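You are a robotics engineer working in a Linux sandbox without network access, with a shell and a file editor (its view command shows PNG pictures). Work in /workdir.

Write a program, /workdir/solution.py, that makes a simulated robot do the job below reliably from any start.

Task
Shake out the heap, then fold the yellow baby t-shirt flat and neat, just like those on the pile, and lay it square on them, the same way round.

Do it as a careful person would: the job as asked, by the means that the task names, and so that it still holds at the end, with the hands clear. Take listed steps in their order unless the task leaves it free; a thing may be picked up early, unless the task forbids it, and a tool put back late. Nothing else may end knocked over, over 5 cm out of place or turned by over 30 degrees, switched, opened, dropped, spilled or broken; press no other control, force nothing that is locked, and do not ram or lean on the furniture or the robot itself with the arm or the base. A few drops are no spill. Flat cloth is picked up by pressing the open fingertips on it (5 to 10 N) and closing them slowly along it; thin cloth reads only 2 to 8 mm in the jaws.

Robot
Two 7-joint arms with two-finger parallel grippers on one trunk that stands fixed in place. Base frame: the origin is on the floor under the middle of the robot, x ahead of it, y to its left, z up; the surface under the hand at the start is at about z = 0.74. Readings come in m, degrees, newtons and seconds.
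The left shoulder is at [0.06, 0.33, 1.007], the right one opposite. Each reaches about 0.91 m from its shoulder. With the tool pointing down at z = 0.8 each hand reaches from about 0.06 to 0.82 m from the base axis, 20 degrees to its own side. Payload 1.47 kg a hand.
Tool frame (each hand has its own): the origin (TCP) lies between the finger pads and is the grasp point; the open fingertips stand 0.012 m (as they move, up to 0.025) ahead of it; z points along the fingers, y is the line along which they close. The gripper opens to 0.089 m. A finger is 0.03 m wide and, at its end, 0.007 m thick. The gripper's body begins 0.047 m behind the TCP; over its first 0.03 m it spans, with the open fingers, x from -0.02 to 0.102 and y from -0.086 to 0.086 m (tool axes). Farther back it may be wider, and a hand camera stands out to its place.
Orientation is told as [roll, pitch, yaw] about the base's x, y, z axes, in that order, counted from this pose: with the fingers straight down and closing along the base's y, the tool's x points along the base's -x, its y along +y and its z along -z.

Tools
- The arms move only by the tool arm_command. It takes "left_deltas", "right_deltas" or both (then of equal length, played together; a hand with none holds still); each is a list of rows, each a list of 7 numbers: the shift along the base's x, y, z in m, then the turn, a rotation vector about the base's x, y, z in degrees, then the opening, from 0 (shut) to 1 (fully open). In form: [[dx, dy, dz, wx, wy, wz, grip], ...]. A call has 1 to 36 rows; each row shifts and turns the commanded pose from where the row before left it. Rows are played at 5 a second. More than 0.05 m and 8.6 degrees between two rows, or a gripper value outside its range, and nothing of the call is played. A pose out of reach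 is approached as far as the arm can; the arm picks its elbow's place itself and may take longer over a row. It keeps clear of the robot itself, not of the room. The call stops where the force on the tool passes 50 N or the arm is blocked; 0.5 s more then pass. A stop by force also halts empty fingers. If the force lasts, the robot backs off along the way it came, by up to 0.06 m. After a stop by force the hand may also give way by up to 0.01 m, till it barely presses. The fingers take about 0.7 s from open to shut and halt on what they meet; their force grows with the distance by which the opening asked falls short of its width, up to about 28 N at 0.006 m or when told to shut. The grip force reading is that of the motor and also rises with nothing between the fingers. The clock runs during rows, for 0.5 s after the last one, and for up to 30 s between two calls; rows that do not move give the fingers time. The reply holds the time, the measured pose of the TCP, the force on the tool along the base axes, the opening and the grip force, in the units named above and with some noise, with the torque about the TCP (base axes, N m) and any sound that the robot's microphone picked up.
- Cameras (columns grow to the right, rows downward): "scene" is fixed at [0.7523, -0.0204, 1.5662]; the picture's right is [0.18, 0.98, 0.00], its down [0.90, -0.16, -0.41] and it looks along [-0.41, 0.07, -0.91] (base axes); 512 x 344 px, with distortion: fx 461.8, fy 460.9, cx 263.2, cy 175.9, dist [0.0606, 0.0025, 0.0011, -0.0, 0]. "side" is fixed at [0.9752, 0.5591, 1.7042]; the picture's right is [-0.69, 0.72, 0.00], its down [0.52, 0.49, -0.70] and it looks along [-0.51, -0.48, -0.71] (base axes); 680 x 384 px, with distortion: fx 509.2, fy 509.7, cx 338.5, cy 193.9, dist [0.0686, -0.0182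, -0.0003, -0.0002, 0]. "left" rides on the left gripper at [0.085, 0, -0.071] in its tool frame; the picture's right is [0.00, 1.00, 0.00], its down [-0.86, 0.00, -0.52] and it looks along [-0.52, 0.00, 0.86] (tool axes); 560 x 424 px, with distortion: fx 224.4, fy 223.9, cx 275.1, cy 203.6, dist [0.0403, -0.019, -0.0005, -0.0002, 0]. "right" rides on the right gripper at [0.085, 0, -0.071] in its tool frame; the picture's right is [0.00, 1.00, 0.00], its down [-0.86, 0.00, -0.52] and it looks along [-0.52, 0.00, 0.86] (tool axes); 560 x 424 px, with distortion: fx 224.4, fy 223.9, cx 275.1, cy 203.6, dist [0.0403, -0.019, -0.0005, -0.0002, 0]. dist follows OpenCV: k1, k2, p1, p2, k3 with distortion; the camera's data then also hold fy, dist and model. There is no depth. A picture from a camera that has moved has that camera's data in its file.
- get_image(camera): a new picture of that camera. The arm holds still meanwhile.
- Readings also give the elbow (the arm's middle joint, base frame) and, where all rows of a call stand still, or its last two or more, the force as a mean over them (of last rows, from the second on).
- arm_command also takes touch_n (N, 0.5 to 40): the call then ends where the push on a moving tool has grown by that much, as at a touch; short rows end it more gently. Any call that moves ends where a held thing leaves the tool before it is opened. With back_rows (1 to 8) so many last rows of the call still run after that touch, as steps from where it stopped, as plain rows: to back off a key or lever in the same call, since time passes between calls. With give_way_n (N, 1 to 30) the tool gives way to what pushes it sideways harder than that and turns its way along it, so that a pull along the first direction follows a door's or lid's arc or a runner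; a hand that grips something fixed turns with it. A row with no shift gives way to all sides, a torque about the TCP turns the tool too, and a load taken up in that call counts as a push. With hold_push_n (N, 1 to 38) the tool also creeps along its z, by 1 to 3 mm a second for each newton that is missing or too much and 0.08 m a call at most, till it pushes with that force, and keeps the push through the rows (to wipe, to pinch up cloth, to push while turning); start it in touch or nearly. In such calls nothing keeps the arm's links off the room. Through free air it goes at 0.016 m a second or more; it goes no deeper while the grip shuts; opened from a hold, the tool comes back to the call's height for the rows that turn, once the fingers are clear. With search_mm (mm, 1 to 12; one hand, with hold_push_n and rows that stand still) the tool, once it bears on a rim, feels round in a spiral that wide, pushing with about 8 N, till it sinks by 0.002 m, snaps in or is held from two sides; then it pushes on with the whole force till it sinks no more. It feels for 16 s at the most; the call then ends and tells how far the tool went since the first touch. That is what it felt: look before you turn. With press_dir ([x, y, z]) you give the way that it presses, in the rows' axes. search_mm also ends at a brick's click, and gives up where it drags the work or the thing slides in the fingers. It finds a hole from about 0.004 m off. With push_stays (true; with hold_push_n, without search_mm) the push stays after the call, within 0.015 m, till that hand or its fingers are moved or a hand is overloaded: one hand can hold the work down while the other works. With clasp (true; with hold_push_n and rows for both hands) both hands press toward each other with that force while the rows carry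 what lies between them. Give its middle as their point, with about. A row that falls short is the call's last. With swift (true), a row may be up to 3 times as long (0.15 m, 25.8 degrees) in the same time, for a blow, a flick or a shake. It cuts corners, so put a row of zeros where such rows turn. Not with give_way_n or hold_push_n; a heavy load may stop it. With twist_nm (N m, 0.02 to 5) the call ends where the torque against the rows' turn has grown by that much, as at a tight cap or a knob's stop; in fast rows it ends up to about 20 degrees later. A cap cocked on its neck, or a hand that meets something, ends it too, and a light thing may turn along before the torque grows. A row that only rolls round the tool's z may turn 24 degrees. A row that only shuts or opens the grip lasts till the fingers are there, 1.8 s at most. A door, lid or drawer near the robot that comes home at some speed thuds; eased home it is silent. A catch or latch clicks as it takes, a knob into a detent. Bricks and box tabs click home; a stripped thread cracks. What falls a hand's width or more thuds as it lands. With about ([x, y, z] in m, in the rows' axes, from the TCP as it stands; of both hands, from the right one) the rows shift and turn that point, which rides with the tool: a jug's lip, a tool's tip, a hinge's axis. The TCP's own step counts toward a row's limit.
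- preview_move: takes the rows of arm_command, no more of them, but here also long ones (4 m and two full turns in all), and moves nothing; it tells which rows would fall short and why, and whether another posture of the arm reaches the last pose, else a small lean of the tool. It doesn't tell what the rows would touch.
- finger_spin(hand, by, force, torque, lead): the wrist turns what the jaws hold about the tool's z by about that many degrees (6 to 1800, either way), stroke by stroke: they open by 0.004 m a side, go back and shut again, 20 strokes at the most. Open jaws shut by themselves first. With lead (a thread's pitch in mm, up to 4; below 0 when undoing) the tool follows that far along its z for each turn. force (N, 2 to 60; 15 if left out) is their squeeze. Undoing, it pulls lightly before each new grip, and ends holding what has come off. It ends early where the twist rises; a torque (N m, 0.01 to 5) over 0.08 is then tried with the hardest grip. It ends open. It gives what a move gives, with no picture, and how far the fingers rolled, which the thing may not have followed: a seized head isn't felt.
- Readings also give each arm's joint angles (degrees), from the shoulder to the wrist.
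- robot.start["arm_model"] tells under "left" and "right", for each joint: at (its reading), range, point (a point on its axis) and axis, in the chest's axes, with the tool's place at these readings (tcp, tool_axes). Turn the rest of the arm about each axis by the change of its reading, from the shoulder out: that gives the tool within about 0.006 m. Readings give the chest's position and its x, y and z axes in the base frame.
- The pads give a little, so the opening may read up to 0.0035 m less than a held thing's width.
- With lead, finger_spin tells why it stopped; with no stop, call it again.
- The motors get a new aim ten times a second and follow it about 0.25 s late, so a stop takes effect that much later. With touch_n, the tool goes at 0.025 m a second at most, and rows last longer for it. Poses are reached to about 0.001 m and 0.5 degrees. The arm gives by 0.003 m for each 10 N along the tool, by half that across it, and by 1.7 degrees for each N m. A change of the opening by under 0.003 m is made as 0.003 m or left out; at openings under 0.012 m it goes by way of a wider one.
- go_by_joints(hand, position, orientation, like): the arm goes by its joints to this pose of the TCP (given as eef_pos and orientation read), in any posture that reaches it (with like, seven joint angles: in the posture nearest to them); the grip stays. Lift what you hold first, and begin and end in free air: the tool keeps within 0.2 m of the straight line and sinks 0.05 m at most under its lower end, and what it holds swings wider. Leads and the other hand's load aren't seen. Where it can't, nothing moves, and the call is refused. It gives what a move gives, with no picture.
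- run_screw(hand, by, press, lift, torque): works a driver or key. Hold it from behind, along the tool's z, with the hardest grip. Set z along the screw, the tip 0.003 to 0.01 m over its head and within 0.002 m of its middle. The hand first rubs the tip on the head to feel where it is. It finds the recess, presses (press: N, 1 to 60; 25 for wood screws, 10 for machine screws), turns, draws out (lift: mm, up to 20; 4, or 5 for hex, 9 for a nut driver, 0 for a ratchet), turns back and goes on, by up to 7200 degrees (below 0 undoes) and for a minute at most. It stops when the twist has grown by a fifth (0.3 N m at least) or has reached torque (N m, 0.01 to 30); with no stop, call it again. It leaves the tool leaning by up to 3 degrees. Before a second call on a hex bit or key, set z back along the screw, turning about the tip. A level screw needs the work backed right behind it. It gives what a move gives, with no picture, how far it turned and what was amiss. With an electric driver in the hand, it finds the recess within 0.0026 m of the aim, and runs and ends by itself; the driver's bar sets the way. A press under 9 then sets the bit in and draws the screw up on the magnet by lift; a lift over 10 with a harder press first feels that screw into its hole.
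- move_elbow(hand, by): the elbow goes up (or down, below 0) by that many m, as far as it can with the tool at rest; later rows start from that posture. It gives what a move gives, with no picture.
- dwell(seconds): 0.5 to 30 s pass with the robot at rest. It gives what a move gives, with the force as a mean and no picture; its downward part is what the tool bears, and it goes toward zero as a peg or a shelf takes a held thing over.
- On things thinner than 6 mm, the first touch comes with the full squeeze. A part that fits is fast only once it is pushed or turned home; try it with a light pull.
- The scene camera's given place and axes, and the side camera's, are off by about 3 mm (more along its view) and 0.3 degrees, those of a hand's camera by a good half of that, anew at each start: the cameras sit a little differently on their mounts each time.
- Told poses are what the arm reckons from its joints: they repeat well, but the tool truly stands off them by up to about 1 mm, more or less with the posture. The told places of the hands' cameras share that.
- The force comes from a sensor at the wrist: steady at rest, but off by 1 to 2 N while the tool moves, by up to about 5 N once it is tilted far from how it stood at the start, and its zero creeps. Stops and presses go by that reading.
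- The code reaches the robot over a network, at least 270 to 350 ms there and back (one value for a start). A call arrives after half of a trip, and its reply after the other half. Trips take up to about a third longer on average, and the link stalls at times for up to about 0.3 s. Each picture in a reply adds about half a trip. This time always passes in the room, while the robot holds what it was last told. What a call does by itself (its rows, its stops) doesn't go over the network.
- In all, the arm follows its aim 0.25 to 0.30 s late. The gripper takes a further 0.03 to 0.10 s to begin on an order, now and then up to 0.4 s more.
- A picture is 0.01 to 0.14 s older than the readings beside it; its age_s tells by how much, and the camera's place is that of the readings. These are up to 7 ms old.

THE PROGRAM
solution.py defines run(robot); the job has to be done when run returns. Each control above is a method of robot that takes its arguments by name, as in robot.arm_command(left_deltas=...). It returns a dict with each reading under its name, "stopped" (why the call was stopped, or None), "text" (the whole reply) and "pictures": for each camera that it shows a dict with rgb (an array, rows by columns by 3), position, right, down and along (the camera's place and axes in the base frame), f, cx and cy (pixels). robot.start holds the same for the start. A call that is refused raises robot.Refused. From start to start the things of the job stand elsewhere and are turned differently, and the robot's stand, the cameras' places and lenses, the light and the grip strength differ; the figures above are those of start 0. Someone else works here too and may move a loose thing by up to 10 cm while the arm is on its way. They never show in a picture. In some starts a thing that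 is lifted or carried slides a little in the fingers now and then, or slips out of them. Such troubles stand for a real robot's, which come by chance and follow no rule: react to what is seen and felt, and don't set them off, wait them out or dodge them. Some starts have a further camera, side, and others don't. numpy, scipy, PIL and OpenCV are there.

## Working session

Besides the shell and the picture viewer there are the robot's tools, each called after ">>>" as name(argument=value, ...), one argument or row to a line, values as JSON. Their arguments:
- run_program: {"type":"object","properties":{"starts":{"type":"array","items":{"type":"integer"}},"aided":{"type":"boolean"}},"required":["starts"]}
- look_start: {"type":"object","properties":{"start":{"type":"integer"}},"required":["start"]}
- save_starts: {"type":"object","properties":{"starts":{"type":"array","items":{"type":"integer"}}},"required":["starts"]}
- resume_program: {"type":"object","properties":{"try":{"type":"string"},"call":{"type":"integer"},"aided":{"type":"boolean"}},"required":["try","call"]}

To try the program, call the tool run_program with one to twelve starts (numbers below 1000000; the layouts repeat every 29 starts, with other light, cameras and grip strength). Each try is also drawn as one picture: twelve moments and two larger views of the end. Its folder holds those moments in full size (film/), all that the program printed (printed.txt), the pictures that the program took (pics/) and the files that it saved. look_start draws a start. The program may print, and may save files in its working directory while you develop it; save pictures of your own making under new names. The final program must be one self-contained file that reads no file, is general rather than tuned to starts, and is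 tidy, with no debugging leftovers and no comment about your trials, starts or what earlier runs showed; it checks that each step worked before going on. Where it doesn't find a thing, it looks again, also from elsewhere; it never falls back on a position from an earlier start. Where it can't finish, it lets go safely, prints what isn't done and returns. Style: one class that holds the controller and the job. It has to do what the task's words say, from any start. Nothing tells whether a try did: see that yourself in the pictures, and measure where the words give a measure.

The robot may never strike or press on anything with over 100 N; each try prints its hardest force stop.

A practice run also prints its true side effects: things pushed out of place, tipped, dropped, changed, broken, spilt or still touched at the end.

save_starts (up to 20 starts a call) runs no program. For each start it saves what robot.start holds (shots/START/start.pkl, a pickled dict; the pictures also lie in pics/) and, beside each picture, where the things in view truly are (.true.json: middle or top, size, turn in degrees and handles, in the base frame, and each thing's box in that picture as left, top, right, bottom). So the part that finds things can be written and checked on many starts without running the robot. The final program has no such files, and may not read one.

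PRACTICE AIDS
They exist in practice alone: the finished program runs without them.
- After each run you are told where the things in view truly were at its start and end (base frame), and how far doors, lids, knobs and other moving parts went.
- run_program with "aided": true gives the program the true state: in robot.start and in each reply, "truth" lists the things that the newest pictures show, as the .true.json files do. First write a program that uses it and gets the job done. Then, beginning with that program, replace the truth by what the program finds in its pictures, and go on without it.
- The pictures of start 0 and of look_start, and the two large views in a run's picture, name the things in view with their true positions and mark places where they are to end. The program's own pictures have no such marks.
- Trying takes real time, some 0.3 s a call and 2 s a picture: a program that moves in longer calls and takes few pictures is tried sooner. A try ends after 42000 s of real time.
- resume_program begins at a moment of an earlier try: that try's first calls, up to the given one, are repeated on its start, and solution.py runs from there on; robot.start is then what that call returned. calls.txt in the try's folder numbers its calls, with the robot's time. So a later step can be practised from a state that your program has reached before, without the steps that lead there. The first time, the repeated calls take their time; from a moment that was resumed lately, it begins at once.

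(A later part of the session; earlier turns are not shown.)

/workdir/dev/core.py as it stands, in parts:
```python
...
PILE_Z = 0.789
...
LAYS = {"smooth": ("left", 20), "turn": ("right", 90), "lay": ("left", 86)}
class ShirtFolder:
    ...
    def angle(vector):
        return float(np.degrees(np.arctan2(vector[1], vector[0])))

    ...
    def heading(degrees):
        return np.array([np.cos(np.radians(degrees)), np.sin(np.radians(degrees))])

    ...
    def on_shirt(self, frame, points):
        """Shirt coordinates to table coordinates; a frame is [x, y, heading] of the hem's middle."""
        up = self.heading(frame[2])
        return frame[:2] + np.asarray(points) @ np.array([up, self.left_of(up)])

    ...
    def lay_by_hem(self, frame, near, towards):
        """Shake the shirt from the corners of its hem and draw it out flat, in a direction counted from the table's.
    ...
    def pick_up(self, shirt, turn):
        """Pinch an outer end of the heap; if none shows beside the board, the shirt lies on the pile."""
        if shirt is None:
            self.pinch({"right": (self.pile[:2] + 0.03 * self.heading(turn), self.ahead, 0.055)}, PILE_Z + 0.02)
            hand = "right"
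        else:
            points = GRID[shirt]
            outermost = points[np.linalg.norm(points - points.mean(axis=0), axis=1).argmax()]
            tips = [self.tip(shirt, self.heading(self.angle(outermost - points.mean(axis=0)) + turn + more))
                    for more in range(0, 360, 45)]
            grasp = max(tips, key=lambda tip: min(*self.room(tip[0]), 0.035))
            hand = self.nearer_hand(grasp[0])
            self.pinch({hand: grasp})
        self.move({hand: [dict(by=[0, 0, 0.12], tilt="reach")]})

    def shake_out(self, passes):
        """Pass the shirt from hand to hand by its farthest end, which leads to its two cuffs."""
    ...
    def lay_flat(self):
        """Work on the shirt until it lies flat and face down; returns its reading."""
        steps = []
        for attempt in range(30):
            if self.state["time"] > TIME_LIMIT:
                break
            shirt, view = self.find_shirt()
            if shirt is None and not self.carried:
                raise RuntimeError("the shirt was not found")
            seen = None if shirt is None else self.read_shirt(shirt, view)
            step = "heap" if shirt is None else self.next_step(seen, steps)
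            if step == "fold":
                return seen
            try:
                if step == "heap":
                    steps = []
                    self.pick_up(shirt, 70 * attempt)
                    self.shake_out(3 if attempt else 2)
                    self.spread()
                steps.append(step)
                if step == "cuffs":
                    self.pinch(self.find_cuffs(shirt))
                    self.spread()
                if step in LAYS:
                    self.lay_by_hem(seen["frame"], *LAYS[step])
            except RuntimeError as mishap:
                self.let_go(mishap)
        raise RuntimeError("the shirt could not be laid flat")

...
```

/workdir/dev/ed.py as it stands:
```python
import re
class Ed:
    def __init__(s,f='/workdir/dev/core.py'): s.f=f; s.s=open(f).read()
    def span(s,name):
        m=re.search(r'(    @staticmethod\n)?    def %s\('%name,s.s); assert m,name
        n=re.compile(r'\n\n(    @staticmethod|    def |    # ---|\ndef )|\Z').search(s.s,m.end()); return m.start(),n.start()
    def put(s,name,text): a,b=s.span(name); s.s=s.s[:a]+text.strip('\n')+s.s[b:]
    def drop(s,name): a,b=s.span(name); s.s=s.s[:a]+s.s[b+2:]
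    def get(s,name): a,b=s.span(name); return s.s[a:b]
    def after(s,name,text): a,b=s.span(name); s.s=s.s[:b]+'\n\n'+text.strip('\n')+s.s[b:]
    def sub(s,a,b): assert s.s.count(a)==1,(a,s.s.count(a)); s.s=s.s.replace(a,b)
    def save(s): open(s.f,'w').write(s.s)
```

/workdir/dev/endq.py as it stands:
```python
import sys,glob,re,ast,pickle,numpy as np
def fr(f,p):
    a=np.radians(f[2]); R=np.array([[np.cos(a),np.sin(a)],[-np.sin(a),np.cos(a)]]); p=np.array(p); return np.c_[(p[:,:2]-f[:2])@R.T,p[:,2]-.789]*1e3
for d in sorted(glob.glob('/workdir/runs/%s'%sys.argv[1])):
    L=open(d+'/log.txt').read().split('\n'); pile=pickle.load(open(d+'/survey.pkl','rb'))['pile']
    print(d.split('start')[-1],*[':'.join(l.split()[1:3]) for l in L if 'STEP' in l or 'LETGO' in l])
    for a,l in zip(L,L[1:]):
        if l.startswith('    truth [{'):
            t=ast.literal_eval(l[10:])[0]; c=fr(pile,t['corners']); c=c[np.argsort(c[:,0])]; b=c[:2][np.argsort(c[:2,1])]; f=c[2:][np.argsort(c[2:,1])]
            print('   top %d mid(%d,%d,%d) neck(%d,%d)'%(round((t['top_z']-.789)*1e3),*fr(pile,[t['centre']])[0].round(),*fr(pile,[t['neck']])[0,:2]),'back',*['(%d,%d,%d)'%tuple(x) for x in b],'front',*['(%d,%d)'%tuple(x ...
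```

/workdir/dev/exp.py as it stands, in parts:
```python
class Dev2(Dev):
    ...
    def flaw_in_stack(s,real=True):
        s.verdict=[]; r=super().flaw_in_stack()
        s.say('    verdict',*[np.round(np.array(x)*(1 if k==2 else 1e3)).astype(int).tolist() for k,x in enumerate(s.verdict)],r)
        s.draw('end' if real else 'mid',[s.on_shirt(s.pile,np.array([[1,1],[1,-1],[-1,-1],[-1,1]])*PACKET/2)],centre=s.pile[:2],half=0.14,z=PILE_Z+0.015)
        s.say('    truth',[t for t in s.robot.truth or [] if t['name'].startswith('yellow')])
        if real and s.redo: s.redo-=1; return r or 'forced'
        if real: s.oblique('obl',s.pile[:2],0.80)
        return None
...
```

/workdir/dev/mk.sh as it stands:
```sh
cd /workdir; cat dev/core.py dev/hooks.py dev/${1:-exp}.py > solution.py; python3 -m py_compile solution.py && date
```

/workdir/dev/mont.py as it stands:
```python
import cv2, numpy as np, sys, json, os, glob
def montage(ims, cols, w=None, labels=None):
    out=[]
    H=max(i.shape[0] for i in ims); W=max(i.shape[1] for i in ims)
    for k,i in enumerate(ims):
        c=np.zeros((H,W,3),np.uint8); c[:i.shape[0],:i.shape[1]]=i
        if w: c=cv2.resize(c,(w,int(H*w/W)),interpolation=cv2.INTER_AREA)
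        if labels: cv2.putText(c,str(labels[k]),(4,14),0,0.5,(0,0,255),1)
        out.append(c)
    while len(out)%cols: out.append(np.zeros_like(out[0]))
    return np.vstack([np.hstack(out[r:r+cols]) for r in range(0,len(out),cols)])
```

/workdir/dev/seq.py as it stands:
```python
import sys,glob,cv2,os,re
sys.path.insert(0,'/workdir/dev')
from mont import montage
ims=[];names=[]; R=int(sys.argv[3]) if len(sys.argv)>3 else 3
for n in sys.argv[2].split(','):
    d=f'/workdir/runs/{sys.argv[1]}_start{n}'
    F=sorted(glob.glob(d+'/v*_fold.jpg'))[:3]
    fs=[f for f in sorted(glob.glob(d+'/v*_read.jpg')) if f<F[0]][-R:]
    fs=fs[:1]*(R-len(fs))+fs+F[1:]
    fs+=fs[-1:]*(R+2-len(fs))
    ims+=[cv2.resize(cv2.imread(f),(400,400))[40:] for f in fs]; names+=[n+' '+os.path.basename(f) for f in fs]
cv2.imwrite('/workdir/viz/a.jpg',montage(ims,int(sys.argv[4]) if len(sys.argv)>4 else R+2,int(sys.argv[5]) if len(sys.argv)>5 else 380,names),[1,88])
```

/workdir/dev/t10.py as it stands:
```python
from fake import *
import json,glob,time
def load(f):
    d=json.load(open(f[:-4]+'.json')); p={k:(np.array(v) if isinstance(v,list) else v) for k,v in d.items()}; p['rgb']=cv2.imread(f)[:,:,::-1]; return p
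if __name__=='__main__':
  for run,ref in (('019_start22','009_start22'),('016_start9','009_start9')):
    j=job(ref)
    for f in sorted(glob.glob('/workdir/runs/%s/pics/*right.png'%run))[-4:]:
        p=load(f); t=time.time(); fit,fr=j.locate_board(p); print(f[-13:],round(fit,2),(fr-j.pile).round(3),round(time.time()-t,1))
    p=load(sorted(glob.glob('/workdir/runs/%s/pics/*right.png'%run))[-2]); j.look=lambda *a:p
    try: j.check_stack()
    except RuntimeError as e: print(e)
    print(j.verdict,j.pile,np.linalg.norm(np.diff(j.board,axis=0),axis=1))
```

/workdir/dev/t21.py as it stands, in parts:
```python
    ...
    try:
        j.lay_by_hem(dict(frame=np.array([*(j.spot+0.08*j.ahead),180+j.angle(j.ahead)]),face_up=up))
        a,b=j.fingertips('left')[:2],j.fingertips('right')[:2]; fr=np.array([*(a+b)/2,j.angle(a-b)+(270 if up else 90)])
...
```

View /workdir/viz/a.jpg

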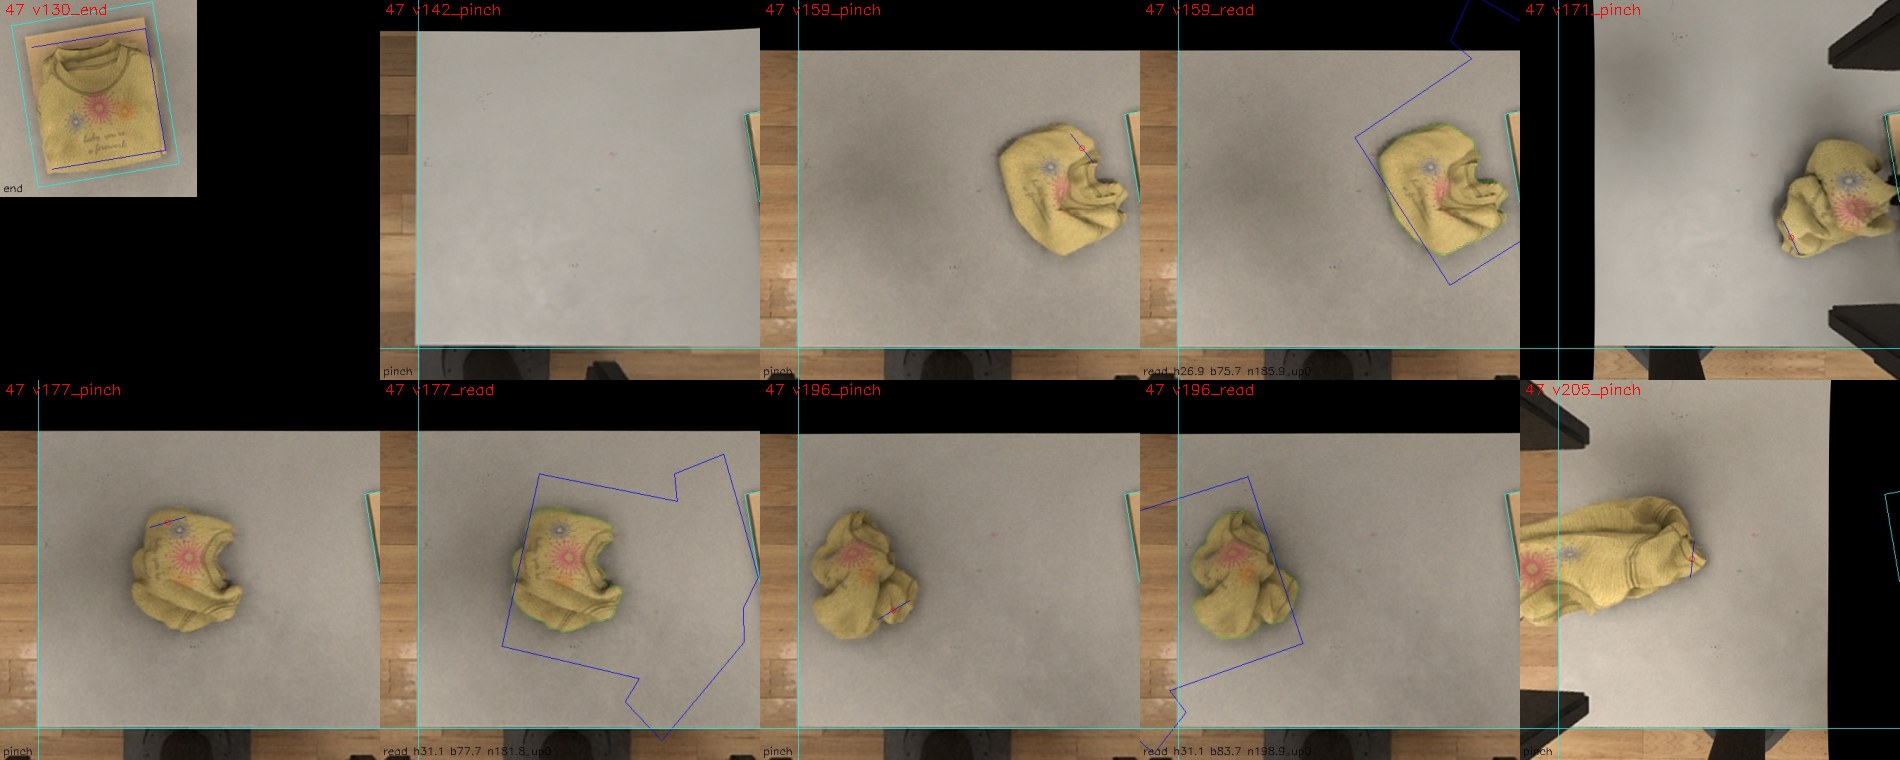

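```bash
cd /workdir; cat > /tmp/e.py <<'EOF'
import sys; sys.path.insert(0,'/workdir/dev')
from ed import Ed
e=Ed()
e.sub('''(self.pile[:2] + 0.03 * self.heading(turn), self.ahead, 0.055)}, PILE_Z + 0.02)''','''(self.on_shirt(self.pile, 0.07 * self.heading(35 + turn)), self.ahead, 0.035)}, PILE_Z + 0.02)''')
e.sub("self.shake_out(3 if attempt else 2)","self.shake_out(3 if attempt or self.carried else 2)")
e.save()
e=Ed('/workdir/dev/exp.py')
e.sub("if real and s.redo: s.redo-=1; return r or 'forced'","if real and s.state['time']<300: return r or 'forced'")
e.save()
e=Ed('/workdir/dev/t21.py')
e.sub("j.lay_by_hem(dict(frame=np.array([*(j.spot+0.08*j.ahead),180+j.angle(j.ahead)]),face_up=up))","[j.lay_by_hem(np.array([*(j.spot+0.08*j.ahead),180+j.angle(j.ahead)]),*LAYS[k]) for k in (['smooth','turn'] if up else ['lay'])]")
e.save()
EOF
python3 /tmp/e.py; sh dev/mk.sh; cd dev; python3 t21.py 11,20,23,24,26 2>&1 | tail -40; cp core.py core_025.py
```

```text
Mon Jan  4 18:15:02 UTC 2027
    pat_down travel 0.236 0.409 102.0
   pinch [0, 0, 0, 468, 576, 0] gap 0.008
== 11 1 [0.55 0.21]
    lay_by_hem release 0.559 0.65 99.0
    pinch travel 0.23 0.546 139.0
    pinch pinch 0.216 0.426 139.0
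    pinch pinch 0.216 0.429 139.0
    fold_side swing_over 0.227 0.619 137.0
    look travel 0.21 0.544 98.0
    look travel 0.21 0.21 26.0
    look travel 0.21 0.62 125.0
    pinch travel 0.208 0.628 40.0
    pinch pinch 0.223 0.628 40.0
    pinch pinch 0.24 0.622 40.0
    pat_down travel 0.236 0.409 102.0
   pinch [0, 0, 0, 36, 288, 576, 0] gap 0.008
== 20 0 [0.53 0.03]
    look travel 0.245 0.664 48.0
   pinch [0, 0, 0, 288, 180, 0] gap 0.01
== 20 1 [0.53 0.03]
    lay_by_hem release 0.623 0.649 100.0
   pinch [0, 0, 0, 0, 288, 180, 0] gap 0.01
== 23 0 [ 0.55 -0.08]
   pinch [0, 0, 0, 612, 180, 0] gap 0.01
== 23 1 [ 0.55 -0.08]
   pinch [0, 0, 0, 0, 612, 180, 0] gap 0.01
== 24 0 [ 0.58 -0.04]
    carry_to_pile move_both 0.412 0.649 106.0
    carry_to_pile move_both 0.27 0.65 103.0
   pinch [0, 0, 0, 288, 180, 0] gap 0.01
== 24 1 [ 0.58 -0.04]
    carry_to_pile move_both 0.414 0.649 106.0
    carry_to_pile move_both 0.27 0.65 103.0
   pinch [0, 0, 0, 0, 288, 180, 0] gap 0.01
== 26 0 [ 0.56 -0.06]
    pinch travel 0.238 0.633 46.0
   pinch [0, 0, 0, 900, 180, 0] gap 0.01
== 26 1 [ 0.56 -0.06]
    pinch travel 0.234 0.629 43.0
   pinch [0, 0, 0, 0, 900, 180, 0] gap 0.01
```

>>> run_program(
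  starts=[34,35,37,38,45,46,47,20,22,23,24,26],
  aided=true,
)

```text
start 34: the program ran to its end; ended at 485 s after 173 calls; force stops 0; side effects: bt tee is still touched; picture: runs/025_start34/film.png
truly, at the start (base frame, m): yellow baby t-shirt middle [0.558, 0.021, 0.762], its own corners (two of the hem, then the upper outer ends) [[0.531, -0.027, 0.742], [0.501, 0.033, 0.742], [0.529, 0.068, 0.741], [0.625, -0.057, 0.741]], the middle of its top edge [0.551, 0.05, 0.77], 28% lying open; folded baby t-shirt middle [0.508, -0.434, 0.779], turned -87.0 degrees; folded baby t-shirt middle [0.517, -0.43, 0.759], turned -90.0 degrees; display board middle [0.513, -0.429, 0.744], turned -88.0 degrees
truly, at the end (base frame, m): yellow baby t-shirt middle [0.546, 0.093, 0.792], its own corners (two of the hem, then the upper outer ends) [[0.536, 0.198, 0.824], [0.514, 0.085, 0.742], [0.507, -0.096, 0.749], [0.55, 0.196, 0.874]], the middle of its top edge [0.488, 0.095, 0.746], 29% lying open; folded baby t-shirt middle [0.517, -0.43, 0.759], turned -90.0 degrees; display board middle [0.513, -0.429, 0.744], turned -88.0 degrees; folded baby t-shirt middle [0.508, -0.434, 0.779], turned -87.0 degrees
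Starting over: the arm was stopped: stopped in row 1 (left hand): the arm was blocked (arm near the other arm); the commanded pose is now the measured one
ERR Watchdog()

start 35: the program ran to its end; ended at 497 s after 172 calls; force stops 0; side effects: bt tee is still touched; picture: runs/025_start35/film.png
truly, at the start (base frame, m): yellow baby t-shirt middle [0.475, 0.016, 0.771], its own corners (two of the hem, then the upper outer ends) [[0.529, 0.042, 0.742], [0.485, 0.038, 0.742], [0.396, 0.067, 0.744], [0.496, -0.088, 0.741]], the middle of its top edge [0.392, -0.025, 0.75], 25% lying open; folded baby t-shirt middle [0.47, -0.413, 0.779], turned -99.0 degrees; folded baby t-shirt middle [0.478, -0.416, 0.759], turned -102.0 degrees; display board middle [0.476, -0.408, 0.744], turned -101.0 degrees
truly, at the end (base frame, m): yellow baby t-shirt middle [0.554, -0.423, 0.918], its own corners (two of the hem, then the upper outer ends) [[0.546, -0.383, 0.833], [0.532, -0.484, 0.833], [0.545, -0.425, 0.868], [0.556, -0.385, 0.952]], the middle of its top edge [0.576, -0.42, 0.826], 11% lying open; folded baby t-shirt middle [0.47, -0.413, 0.779], turned -99.0 degrees; folded baby t-shirt middle [0.478, -0.416, 0.759], turned -102.0 degrees; display board middle [0.476, -0.408, 0.744], turned -101.0 degrees
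ERR Watchdog()

start 37: the program ran to its end; ended at 508 s after 174 calls; force stops 0; side effects: none; picture: runs/025_start37/film.png
truly, at the start (base frame, m): yellow baby t-shirt middle [0.461, 0.053, 0.771], its own corners (two of the hem, then the upper outer ends) [[0.512, 0.083, 0.742], [0.468, 0.076, 0.742], [0.377, 0.097, 0.744], [0.49, -0.049, 0.741]], the middle of its top edge [0.382, 0.005, 0.75], 25% lying open; folded baby t-shirt middle [0.505, -0.373, 0.779], turned -116.0 degrees; folded baby t-shirt middle [0.513, -0.375, 0.759], turned -119.0 degrees; display board middle [0.513, -0.371, 0.744], turned -117.0 degrees
truly, at the end (base frame, m): yellow baby t-shirt middle [0.502, -0.071, 0.754], its own corners (two of the hem, then the upper outer ends) [[0.474, -0.167, 0.743], [0.535, -0.165, 0.753], [0.551, -0.069, 0.758], [0.484, -0.065, 0.747]], the middle of its top edge [0.492, -0.147, 0.742], 29% lying open; folded baby t-shirt middle [0.505, -0.373, 0.779], turned -116.0 degrees; folded baby t-shirt middle [0.513, -0.375, 0.759], turned -119.0 degrees; display board middle [0.513, -0.371, 0.744], turned -117.0 degrees
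ERR Watchdog()

start 38: the program ran to its end; ended at 411 s after 149 calls; force stops 0; side effects: none; picture: runs/025_start38/film.png
truly, at the start (base frame, m): yellow baby t-shirt middle [0.559, 0.063, 0.762], its own corners (two of the hem, then the upper outer ends) [[0.536, 0.014, 0.742], [0.501, 0.072, 0.742], [0.527, 0.109, 0.741], [0.632, -0.01, 0.741]], the middle of its top edge [0.55, 0.092, 0.77], 28% lying open; folded baby t-shirt middle [0.553, -0.352, 0.779], turned -57.0 degrees; folded baby t-shirt middle [0.557, -0.341, 0.759], turned -59.0 degrees; display board middle [0.555, -0.345, 0.744], turned -58.0 degrees
truly, at the end (base frame, m): yellow baby t-shirt middle [0.537, -0.361, 0.803], its own corners (two of the hem, then the upper outer ends) [[0.564, -0.3, 0.793], [0.604, -0.388, 0.791], [0.578, -0.384, 0.804], [0.516, -0.301, 0.803]], the middle of its top edge [0.63, -0.31, 0.791], 32% lying open; folded baby t-shirt middle [0.553, -0.352, 0.779], turned -57.0 degrees; folded baby t-shirt middle [0.557, -0.341, 0.759], turned -59.0 degrees; display board middle [0.555, -0.345, 0.744], turned -58.0 degrees
The shirt lies folded on the pile.

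start 45: the program ran to its end; ended at 381 s after 142 calls; force stops 0; side effects: none; picture: runs/025_start45/film.png
truly, at the start (base frame, m): yellow baby t-shirt middle [0.518, 0.026, 0.762], its own corners (two of the hem, then the upper outer ends) [[0.485, -0.018, 0.742], [0.462, 0.045, 0.742], [0.494, 0.077, 0.741], [0.574, -0.06, 0.741]], the middle of its top edge [0.513, 0.056, 0.77], 28% lying open; folded baby t-shirt middle [0.414, -0.388, 0.779], turned -101.0 degrees; folded baby t-shirt middle [0.422, -0.39, 0.759], turned -103.0 degrees; display board middle [0.42, -0.384, 0.744], turned -102.0 degrees
truly, at the end (base frame, m): yellow baby t-shirt middle [0.395, -0.381, 0.803], its own corners (two of the hem, then the upper outer ends) [[0.472, -0.366, 0.797], [0.414, -0.431, 0.794], [0.401, -0.415, 0.803], [0.401, -0.365, 0.795]], the middle of its top edge [0.492, -0.401, 0.791], 30% lying open; folded baby t-shirt middle [0.414, -0.388, 0.779], turned -101.0 degrees; folded baby t-shirt middle [0.422, -0.39, 0.759], turned -103.0 degrees; display board middle [0.42, -0.384, 0.744], turned -102.0 degrees
The shirt lies folded on the pile.

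start 46: the program ran to its end; ended at 452 s after 166 calls; force stops 0; side effects: none; picture: runs/025_start46/film.png
truly, at the start (base frame, m): yellow baby t-shirt middle [0.531, 0.033, 0.762], its own corners (two of the hem, then the upper outer ends) [[0.5, -0.012, 0.742], [0.475, 0.05, 0.742], [0.506, 0.083, 0.741], [0.591, -0.051, 0.741]], the middle of its top edge [0.526, 0.062, 0.77], 28% lying open
truly, at the end (base frame, m): yellow baby t-shirt middle [0.505, -0.433, 0.802], its own corners (two of the hem, then the upper outer ends) [[0.56, -0.381, 0.794], [0.558, -0.463, 0.793], [0.564, -0.486, 0.79], [0.53, -0.427, 0.798]], the middle of its top edge [0.601, -0.397, 0.791], 32% lying open; folded baby t-shirt middle [0.519, -0.436, 0.779], turned -78.0 degrees; folded baby t-shirt middle [0.528, -0.425, 0.759], turned -81.0 degrees; display board middle [0.524, -0.43, 0.744], turned -79.0 degrees
The shirt lies folded on the pile.

start 47: the program ran to its end; ended at 392 s after 147 calls; force stops 0; side effects: none; picture: runs/025_start47/film.png
truly, at the start (base frame, m): yellow baby t-shirt middle [0.579, 0.039, 0.762], its own corners (two of the hem, then the upper outer ends) [[0.552, -0.008, 0.742], [0.522, 0.052, 0.742], [0.551, 0.087, 0.741], [0.645, -0.04, 0.741]], the middle of its top edge [0.572, 0.068, 0.77], 28% lying open; folded baby t-shirt middle [0.576, -0.388, 0.779], turned -80.0 degrees; folded baby t-shirt middle [0.584, -0.377, 0.759], turned -82.0 degrees; display board middle [0.58, -0.382, 0.744], turned -81.0 degrees
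truly, at the end (base frame, m): yellow baby t-shirt middle [0.556, -0.39, 0.803], its own corners (two of the hem, then the upper outer ends) [[0.614, -0.342, 0.791], [0.637, -0.422, 0.791], [0.583, -0.449, 0.8], [0.535, -0.341, 0.798]], the middle of its top edge [0.646, -0.377, 0.791], 28% lying open; folded baby t-shirt middle [0.576, -0.388, 0.779], turned -80.0 degrees; folded baby t-shirt middle [0.584, -0.377, 0.759], turned -82.0 degrees; display board middle [0.58, -0.382, 0.744], turned -81.0 degrees
The shirt lies folded on the pile.

start 20: the program ran to its end; ended at 360 s after 131 calls; force stops 0; side effects: none; picture: runs/025_start20/film.png
truly, at the start (base frame, m): yellow baby t-shirt middle [0.478, 0.091, 0.771], its own corners (two of the hem, then the upper outer ends) [[0.533, 0.114, 0.742], [0.489, 0.113, 0.742], [0.402, 0.147, 0.744], [0.492, -0.014, 0.741]], the middle of its top edge [0.392, 0.055, 0.75], 25% lying open; folded baby t-shirt middle [0.438, -0.303, 0.779], turned -89.0 degrees; folded baby t-shirt middle [0.448, -0.295, 0.759], turned -91.0 degrees; display board middle [0.443, -0.298, 0.744], turned -90.0 degrees
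truly, at the end (base frame, m): yellow baby t-shirt middle [0.422, -0.298, 0.804], its own corners (two of the hem, then the upper outer ends) [[0.483, -0.265, 0.797], [0.471, -0.327, 0.797], [0.453, -0.31, 0.8], [0.437, -0.295, 0.81]], the middle of its top edge [0.52, -0.309, 0.792], 29% lying open; folded baby t-shirt middle [0.438, -0.303, 0.779], turned -89.0 degrees; folded baby t-shirt middle [0.448, -0.295, 0.759], turned -91.0 degrees; display board middle [0.443, -0.298, 0.744], turned -90.0 degrees
The shirt lies folded on the pile.

start 22: the program ran to its end; ended at 462 s after 171 calls; force stops 0; side effects: bt tee is still touched; picture: runs/025_start22/film.png
truly, at the start (base frame, m): yellow baby t-shirt middle [0.412, 0.217, 0.771], its own corners (two of the hem, then the upper outer ends) [[0.464, 0.247, 0.742], [0.42, 0.239, 0.742], [0.329, 0.262, 0.744], [0.441, 0.115, 0.741]], the middle of its top edge [0.333, 0.169, 0.75], 25% lying open; folded baby t-shirt middle [0.388, -0.26, 0.779], turned -59.0 degrees; folded baby t-shirt middle [0.392, -0.251, 0.759], turned -62.0 degrees; display board middle [0.39, -0.253, 0.744], turned -60.0 degrees
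truly, at the end (base frame, m): yellow baby t-shirt middle [0.531, 0.106, 1.114], its own corners (two of the hem, then the upper outer ends) [[0.555, 0.067, 0.949], [0.519, 0.072, 0.945], [0.544, 0.165, 1.082], [0.489, 0.143, 1.114]], the middle of its top edge [0.52, 0.145, 1.27], 11% lying open
Starting over: forced
ERR Watchdog()

start 23: the program ran to its end; ended at 315 s after 120 calls; force stops 0; side effects: none; picture: runs/025_start23/film.png
truly, at the start (base frame, m): yellow baby t-shirt middle [0.549, -0.037, 0.762], its own corners (two of the hem, then the upper outer ends) [[0.582, 0.007, 0.742], [0.605, -0.056, 0.742], [0.573, -0.087, 0.741], [0.492, 0.049, 0.741]], the middle of its top edge [0.553, -0.066, 0.77], 28% lying open; folded baby t-shirt middle [0.5, -0.416, 0.779], turned -95.0 degrees; folded baby t-shirt middle [0.508, -0.413, 0.759], turned -98.0 degrees
truly, at the end (base frame, m): yellow baby t-shirt middle [0.495, -0.418, 0.801], its own corners (two of the hem, then the upper outer ends) [[0.536, -0.37, 0.794], [0.527, -0.473, 0.795], [0.504, -0.468, 0.8], [0.552, -0.383, 0.791]], the middle of its top edge [0.593, -0.447, 0.777], 34% lying open; folded baby t-shirt middle [0.5, -0.415, 0.779], turned -95.0 degrees; folded baby t-shirt middle [0.508, -0.413, 0.759], turned -98.0 degrees; display board middle [0.506, -0.411, 0.744], turned -96.0 degrees
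The shirt lies folded on the pile.

start 24: the program ran to its end; ended at 481 s after 163 calls; force stops 0; side effects: bt tee is still touched; picture: runs/025_start24/film.png
truly, at the start (base frame, m): yellow baby t-shirt middle [0.577, 0.021, 0.771], its own corners (two of the hem, then the upper outer ends) [[0.63, 0.048, 0.742], [0.586, 0.044, 0.742], [0.497, 0.072, 0.744], [0.599, -0.082, 0.741]], the middle of its top edge [0.494, -0.021, 0.75], 25% lying open; folded baby t-shirt middle [0.547, -0.404, 0.779], turned -117.0 degrees; folded baby t-shirt middle [0.554, -0.408, 0.759], turned -120.0 degrees; display board middle [0.554, -0.403, 0.744], turned -118.0 degrees
truly, at the end (base frame, m): yellow baby t-shirt middle [0.532, -0.397, 0.802], its own corners (two of the hem, then the upper outer ends) [[0.616, -0.39, 0.808], [0.576, -0.45, 0.795], [0.514, -0.429, 0.798], [0.525, -0.377, 0.802]], the middle of its top edge [0.61, -0.444, 0.791], 29% lying open; folded baby t-shirt middle [0.547, -0.404, 0.779], turned -117.0 degrees; folded baby t-shirt middle [0.554, -0.408, 0.759], turned -120.0 degrees; display board middle [0.554, -0.403, 0.744], turned -118.0 degrees
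ERR Watchdog()

start 26: the program ran to its end; ended at 479 s after 171 calls; force stops 0; side effects: bt tee is still touched; picture: runs/025_start26/film.png
truly, at the start (base frame, m): yellow baby t-shirt middle [0.562, -0.037, 0.762], its own corners (two of the hem, then the upper outer ends) [[0.592, 0.008, 0.742], [0.618, -0.054, 0.742], [0.588, -0.087, 0.741], [0.5, 0.045, 0.741]], the middle of its top edge [0.568, -0.067, 0.77], 28% lying open; folded baby t-shirt middle [0.499, -0.412, 0.779], turned -70.0 degrees; folded baby t-shirt middle [0.505, -0.4, 0.759], turned -73.0 degrees; display board middle [0.502, -0.406, 0.744], turned -72.0 degrees
truly, at the end (base frame, m): yellow baby t-shirt middle [0.489, -0.416, 0.802], its own corners (two of the hem, then the upper outer ends) [[0.512, -0.368, 0.795], [0.536, -0.433, 0.792], [0.527, -0.46, 0.794], [0.504, -0.351, 0.806]], the middle of its top edge [0.591, -0.397, 0.79], 31% lying open; folded baby t-shirt middle [0.499, -0.412, 0.779], turned -70.0 degrees; folded baby t-shirt middle [0.505, -0.4, 0.759], turned -73.0 degrees; display board middle [0.502, -0.406, 0.744], turned -72.0 degrees
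ERR Watchdog()
```

```bash
cd /workdir; cat > dev/steps.sh <<'EOF'
for d in /workdir/runs/$1; do echo -n "${d##*start}:"; grep -h -E "read h|STEP|LETGO" $d/log.txt | awk '/read h/{r=$2" "$3" "$4" "$5" "int($NF)} /STEP/{printf "%s>%s %s| ", r,$2,$3} /LETGO/{printf "LETGO %s %s %s %s| ",$3,$4,$5,$6}' | cut -d'|' -f2-; done
EOF
sh dev/steps.sh '025_*'; python3 dev/endq.py '025_*' | grep -v "^[0-9]* heap.*xx" | cut -c1-200 | sed -E 's/^([0-9]+) heap.*/\1/'
```

```text
20: h2.6 b34.0 n110.9 up1 184>smooth t92| h3.1 b3.1 n2.5 up1 195>turn t131| h2.0 b4.3 n8.1 up0 263>lay t168| h2.5 b3.0 n3.4 up0 262>fold t202| 
22: h1.7 b30.6 n101.1 up0 176>lay t92| h2.2 b2.5 n3.2 up0 267>fold t130| h12.0 b58.7 n164.7 up1 202>heap t412| 
23: h12.3 b39.0 n105.6 up0 186>cuffs t100| h2.3 b26.8 n87.0 up0 177>lay t136| h1.2 b1.4 n1.9 up0 256>fold t170| 
24: h11.8 b55.0 n150.0 up0 207>heap t104| h11.0 b49.4 n144.0 up0 174>cuffs t211| h2.3 b24.5 n80.5 up1 171>smooth t244| h3.2 b2.7 n1.5 up1 198>turn t279| h1.8 b3.4 n6.1 up0 264>lay t316| h2.3 b2.5 n3.0 up0 264>fold t358| 
26: h2.7 b15.9 n47.6 up0 261>lay t102| h1.3 b15.7 n52.0 up0 262>lay t135| h2.4 b15.3 n46.8 up0 173>heap t175| h10.9 b50.7 n151.1 up0 178>cuffs t294| h2.6 b30.3 n97.4 up0 169>lay t324| h1.9 b2.2 n2.0 up0 263>fold t359| 
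34: h2.6 b25.0 n81.5 up1 180>smooth t100| h2.3 b2.3 n2.6 up1 199>turn t135| h2.3 b3.9 n6.5 up0 270>lay t170| h1.7 b2.6 n4.4 up0 269>fold t205| LETGO arm was stopped: stopped| h11.2 b54.3 n161.2 up1 183>heap t274| h10.4 b56.1 n169.2 up1 176>cuffs t361| h8.4 b68.9 n205.6 up1 357>heap t397| 
35: h9.7 b53.5 n149.0 up0 207>heap t96| h10.8 b40.0 n113.2 up1 189>cuffs t212| h1.4 b26.6 n88.5 up1 179>smooth t242| h1.8 b2.1 n2.7 up1 197>turn t276| h1.8 b3.2 n5.9 up0 264>lay t312| h1.5 b2.3 n4.4 up0 264>lay t348| h2.4 b2.9 n3.0 up0 263>fold t384| 
37: h12.0 b52.5 n154.3 up0 183>cuffs t97| h13.9 b57.2 n161.3 up1 316>heap t132| h10.7 b46.9 n137.7 up0 171>cuffs t244| h2.7 b24.0 n77.9 up1 177>smooth t287| h3.2 b2.7 n2.1 up1 203>turn t326| h1.6 b2.8 n5.5 up0 271>lay t358| h2.2 b2.7 n4.2 up0 268>lay t391| h3.3 b3.6 n4.1 up0 270>fold t422| 
38: h3.3 b24.2 n77.0 up1 181>smooth t92| h1.7 b2.2 n3.9 up1 203>turn t129| h2.4 b7.0 n18.1 up0 274>lay t171| h1.6 b6.6 n18.8 up0 265>lay t206| h3.1 b2.8 n2.3 up0 271>fold t249| 
45: h4.0 b26.0 n81.5 up1 171>smooth t95| h1.3 b2.0 n3.2 up1 192>turn t131| h2.4 b6.2 n15.9 up0 260>lay t168| h2.1 b3.4 n6.1 up0 261>lay t204| h1.7 b2.7 n4.7 up0 259>fold t238| 
46: h8.2 b34.8 n92.1 up1 225>heap t90| h1.3 b23.3 n78.5 up1 175>smooth t204| h1.9 b2.4 n2.5 up1 193>turn t242| h1.1 b3.6 n8.1 up0 261>lay t272| h2.0 b2.9 n4.0 up0 266>fold t308| 
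47: h3.0 b22.6 n71.9 up1 176>smooth t98| h1.0 b2.0 n3.5 up1 200>turn t132| h1.6 b6.9 n19.7 up0 268>lay t172| h2.5 b2.1 n1.8 up0 268>lay t212| h1.5 b2.0 n2.5 up0 262>fold t247| 
20
   top 43 mid(-14,2,19) neck(83,-10) back (-78,-76,26) (-69,79,29) front (57,-75) (88,59) [[3,-4],[1,-1]] [3,0] -5 [6,4,0] None
   top 35 mid(-15,3,15) neck(82,-9) back (-82,-76,18) (-73,80,25) front (59,-75) (88,60) [[5,-5],[1,0]] [1,1] -3 [4,2,0] None
22
   top 43 mid(-18,-1,17) neck(78,6) back (-72,-83,21) (-79,73,26) front (70,-80) (72,70) [[10,-4],[-7,-3]] [2,1] 4 [6,2,5] None
   top 35 mid(-18,-1,14) neck(81,6) back (-76,-84,15) (-92,66,19) front (73,-82) (74,71) [[12,-1],[-4,-3]] [2,1] 2 [3,2,3] None
23
   top 40 mid(-2,-6,15) neck(98,-24) back (-72,-76,33) (-75,69,21) front (83,-97) (103,60) [[-2,11],[4,-1]] [19,-18] -8 [6,2,2] None
   top 36 mid(-2,-6,12) neck(98,-23) back (-73,-76,23) (-79,72,16) front (84,-97) (103,60) [[-1,11],[3,0]] [19,-16] -5 [7,2,2] None
24
   top 39 mid(-12,-3,16) neck(79,-8) back (-79,-69,19) (-74,74,24) front (61,-92) (67,68) [[0,6],[-10,-3]] [-7,-8] 0 [6,6,2] None
26
   top 42 mid(-8,-1,18) neck(94,-15) back (-75,-76,26) (-68,80,5) front (73,-88) (93,60) [[-3,4],[3,-1]] [12,-9] -9 [5,5,2] None
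34
35
37
38
   top 43 mid(-16,0,18) neck(87,-4) back (-83,-70,22) (-83,74,25) front (78,-81) (76,71) [[3,3],[0,-4]] [0,1] -3 [2,2,3] None
   top 34 mid(-17,0,14) neck(88,-5) back (-90,-69,12) (-88,76,19) front (78,-81) (75,71) [[7,4],[0,-3]] [-3,1] -3 [3,1,1] None
45
   top 40 mid(-18,2,18) neck(80,3) back (-84,-72,24) (-79,73,25) front (68,-80) (87,50) [[6,-3],[-7,-2]] [-4,9] 4 [2,1,3] None
   top 35 mid(-18,1,14) neck(80,1) back (-90,-72,14) (-86,73,20) front (67,-84) (71,70) [[7,0],[-7,-2]] [-8,4] 0 [1,1,1] None
46
   top 40 mid(-10,3,16) neck(88,24) back (-67,-67,28) (-73,79,23) front (91,-72) (82,71) [[0,-3],[8,9]] [-2,11] 9 [1,11,2] None
   top 35 mid(-11,3,13) neck(90,20) back (-77,-64,18) (-90,71,17) front (91,-75) (82,68) [[6,-2],[8,8]] [-3,11] 10 [2,11,1] a part of the folded shirt sticks o
47
   top 41 mid(-15,-1,17) neck(68,-3) back (-84,-68,17) (-71,78,26) front (73,-71) (63,72) [[0,-1],[-10,-3]] [-11,-3] 4 [4,2,2] None
   top 33 mid(-17,0,14) neck(73,-2) back (-87,-69,9) (-81,80,20) front (72,-71) (64,74) [[5,0],[-11,0]] [-16,0] 3 [4,2,1] None
```

```bash
cd /workdir; python3 dev/seq.py 025 20,24,34,45,46,47 3 5 380
```

```text
(no output)
```

View /workdir/viz/a.jpg

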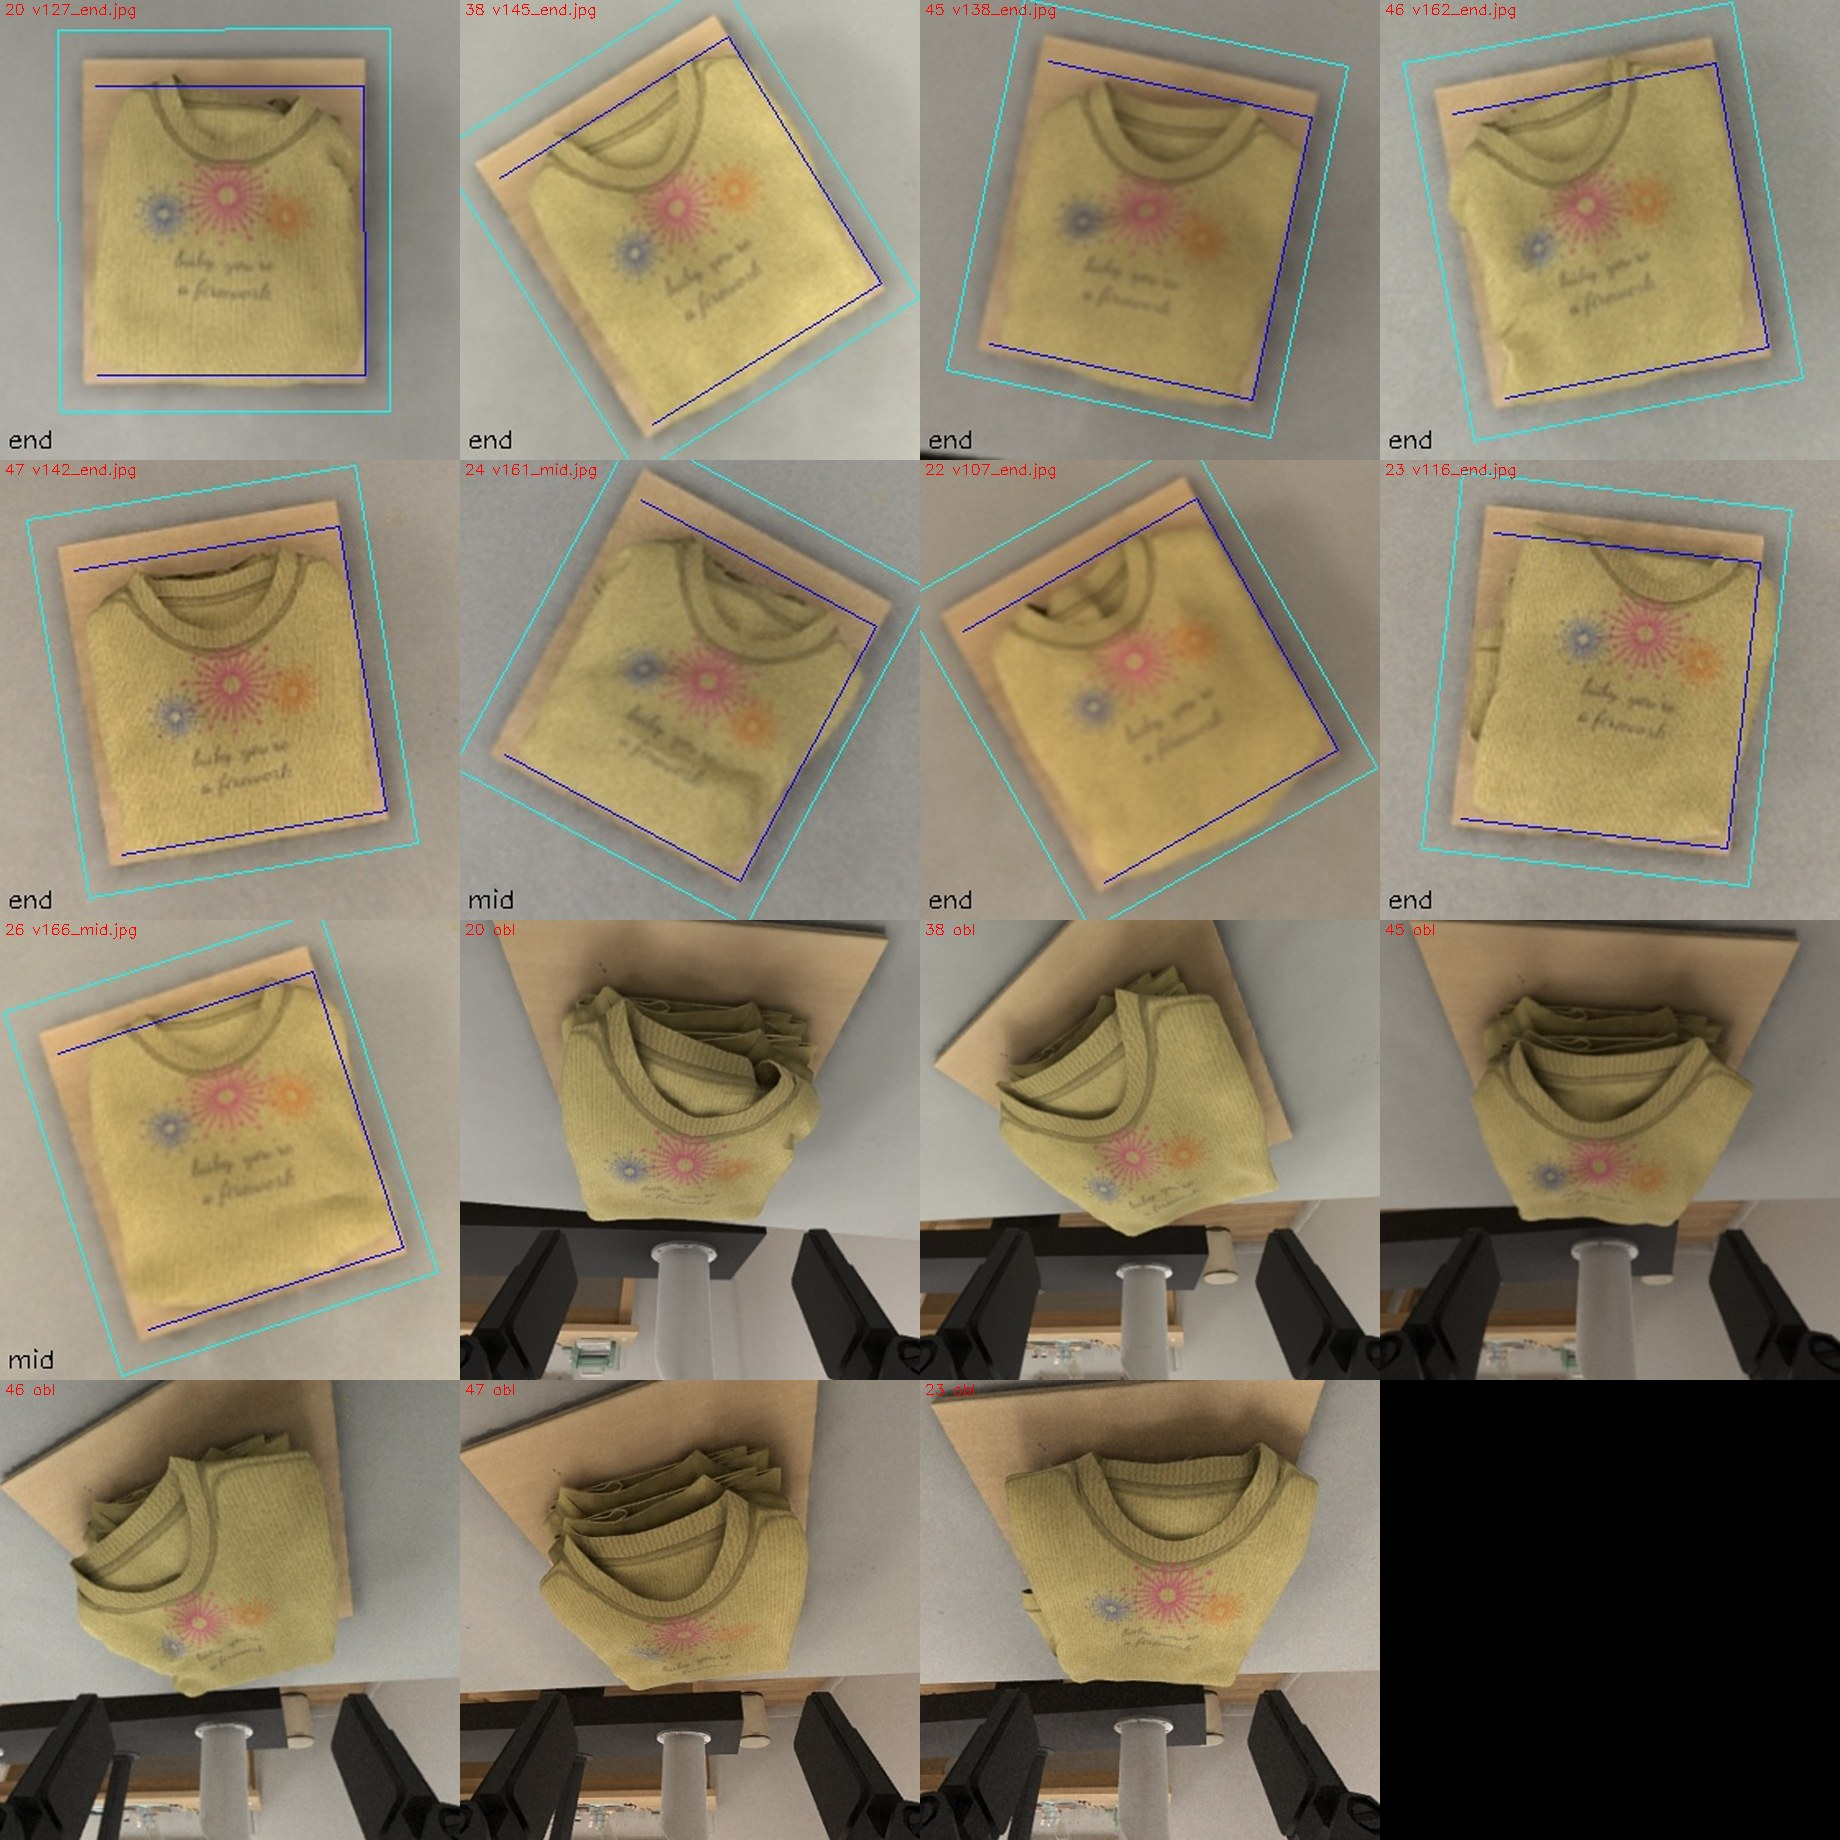

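```bash
cd /workdir; python3 - <<'EOF'
import sys,glob,cv2,os
sys.path.insert(0,'dev')
from mont import montage
ims=[];names=[]
for n in (20,38,45,46,47,24,22,23,26):
    d=f'runs/025_start{n}'
    f=(sorted(glob.glob(d+'/v*_end.jpg')) or sorted(glob.glob(d+'/v*_mid.jpg')))[0]
    ims.append(cv2.resize(cv2.imread(f),(460,460),interpolation=cv2.INTER_CUBIC)); names.append(f'{n} '+os.path.basename(f))
for n in (20,38,45,46,47,23):
    f=glob.glob(f'runs/025_start{n}/v*obl*')[0]
    ims.append(cv2.resize(cv2.imread(f)[:360,100:460],(460,460),interpolation=cv2.INTER_CUBIC)); names.append(f'{n} obl')
cv2.imwrite('viz/a.jpg',montage(ims,4,460,names),[1,88])
EOF
grep -n -B8 LETGO runs/025_start34/log.txt | cut -c1-260
```

```text
123-    ! right hand out of reach, approached as far as the arm can: row 7 (row 7: the arm would meet the other arm; short by 0.047 m and 0.0 degrees)
124-[96] pinch/pinch/travel w4721 t266.0 L [0.62, 0.146, 0.846] [0, -12, -180] F[0.4, -0.5, 0.0] g0.0396 j[34, -24, 19, 7] R [0.46, 0.091, 0.908] [0, 12, -180] F[-0.1, 0.2, 0.2] g0.0405 j[74, -27, 0, 48]
125-    ! right hand out of reach, approached as far as the arm can: row 2 (row 2: the arm would meet the other arm; short by 0.082 m and 1.0 degrees)
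126-[97] pinch/pinch/travel w4723 t267.1 L [0.619, 0.146, 0.846] [0, -12, 180] F[0.4, -0.5, -0.2] g0.0396 j[34, -24, 19, 6] R [0.46, 0.091, 0.908] [0, 12, -180] F[-0.2, 0.2, 0.2] g0.0405 j[74, -27, 0, 48]
127-    ! right hand out of reach, approached as far as the arm can: row 1 (row 1: the arm would meet the other arm; short by 0.083 m and 0.0 degrees)
128-[98] fold_in_half/pinch/pinch w4725 t268.0 L [0.619, 0.146, 0.846] [0, -12, 180] F[0.1, -0.4, -0.4] g0.0396 j[34, -24, 19, 6] R [0.46, 0.091, 0.908] [0, 12, -180] F[-0.1, 0.0, 0.0] g0.0524 j[74, -27, 0, 48]
129-    ! stops so far: 1
130-    ! stopped in row 1 (left hand): the arm was blocked (arm near the other arm); the commanded pose is now the measured one
131:    LETGO the arm was stopped: stopped in row 1 (left hand): the arm was blocked (arm near the other arm); the commanded pose is now the measured one @ run/fold/fold_in_half/pinch/pinch/move
```

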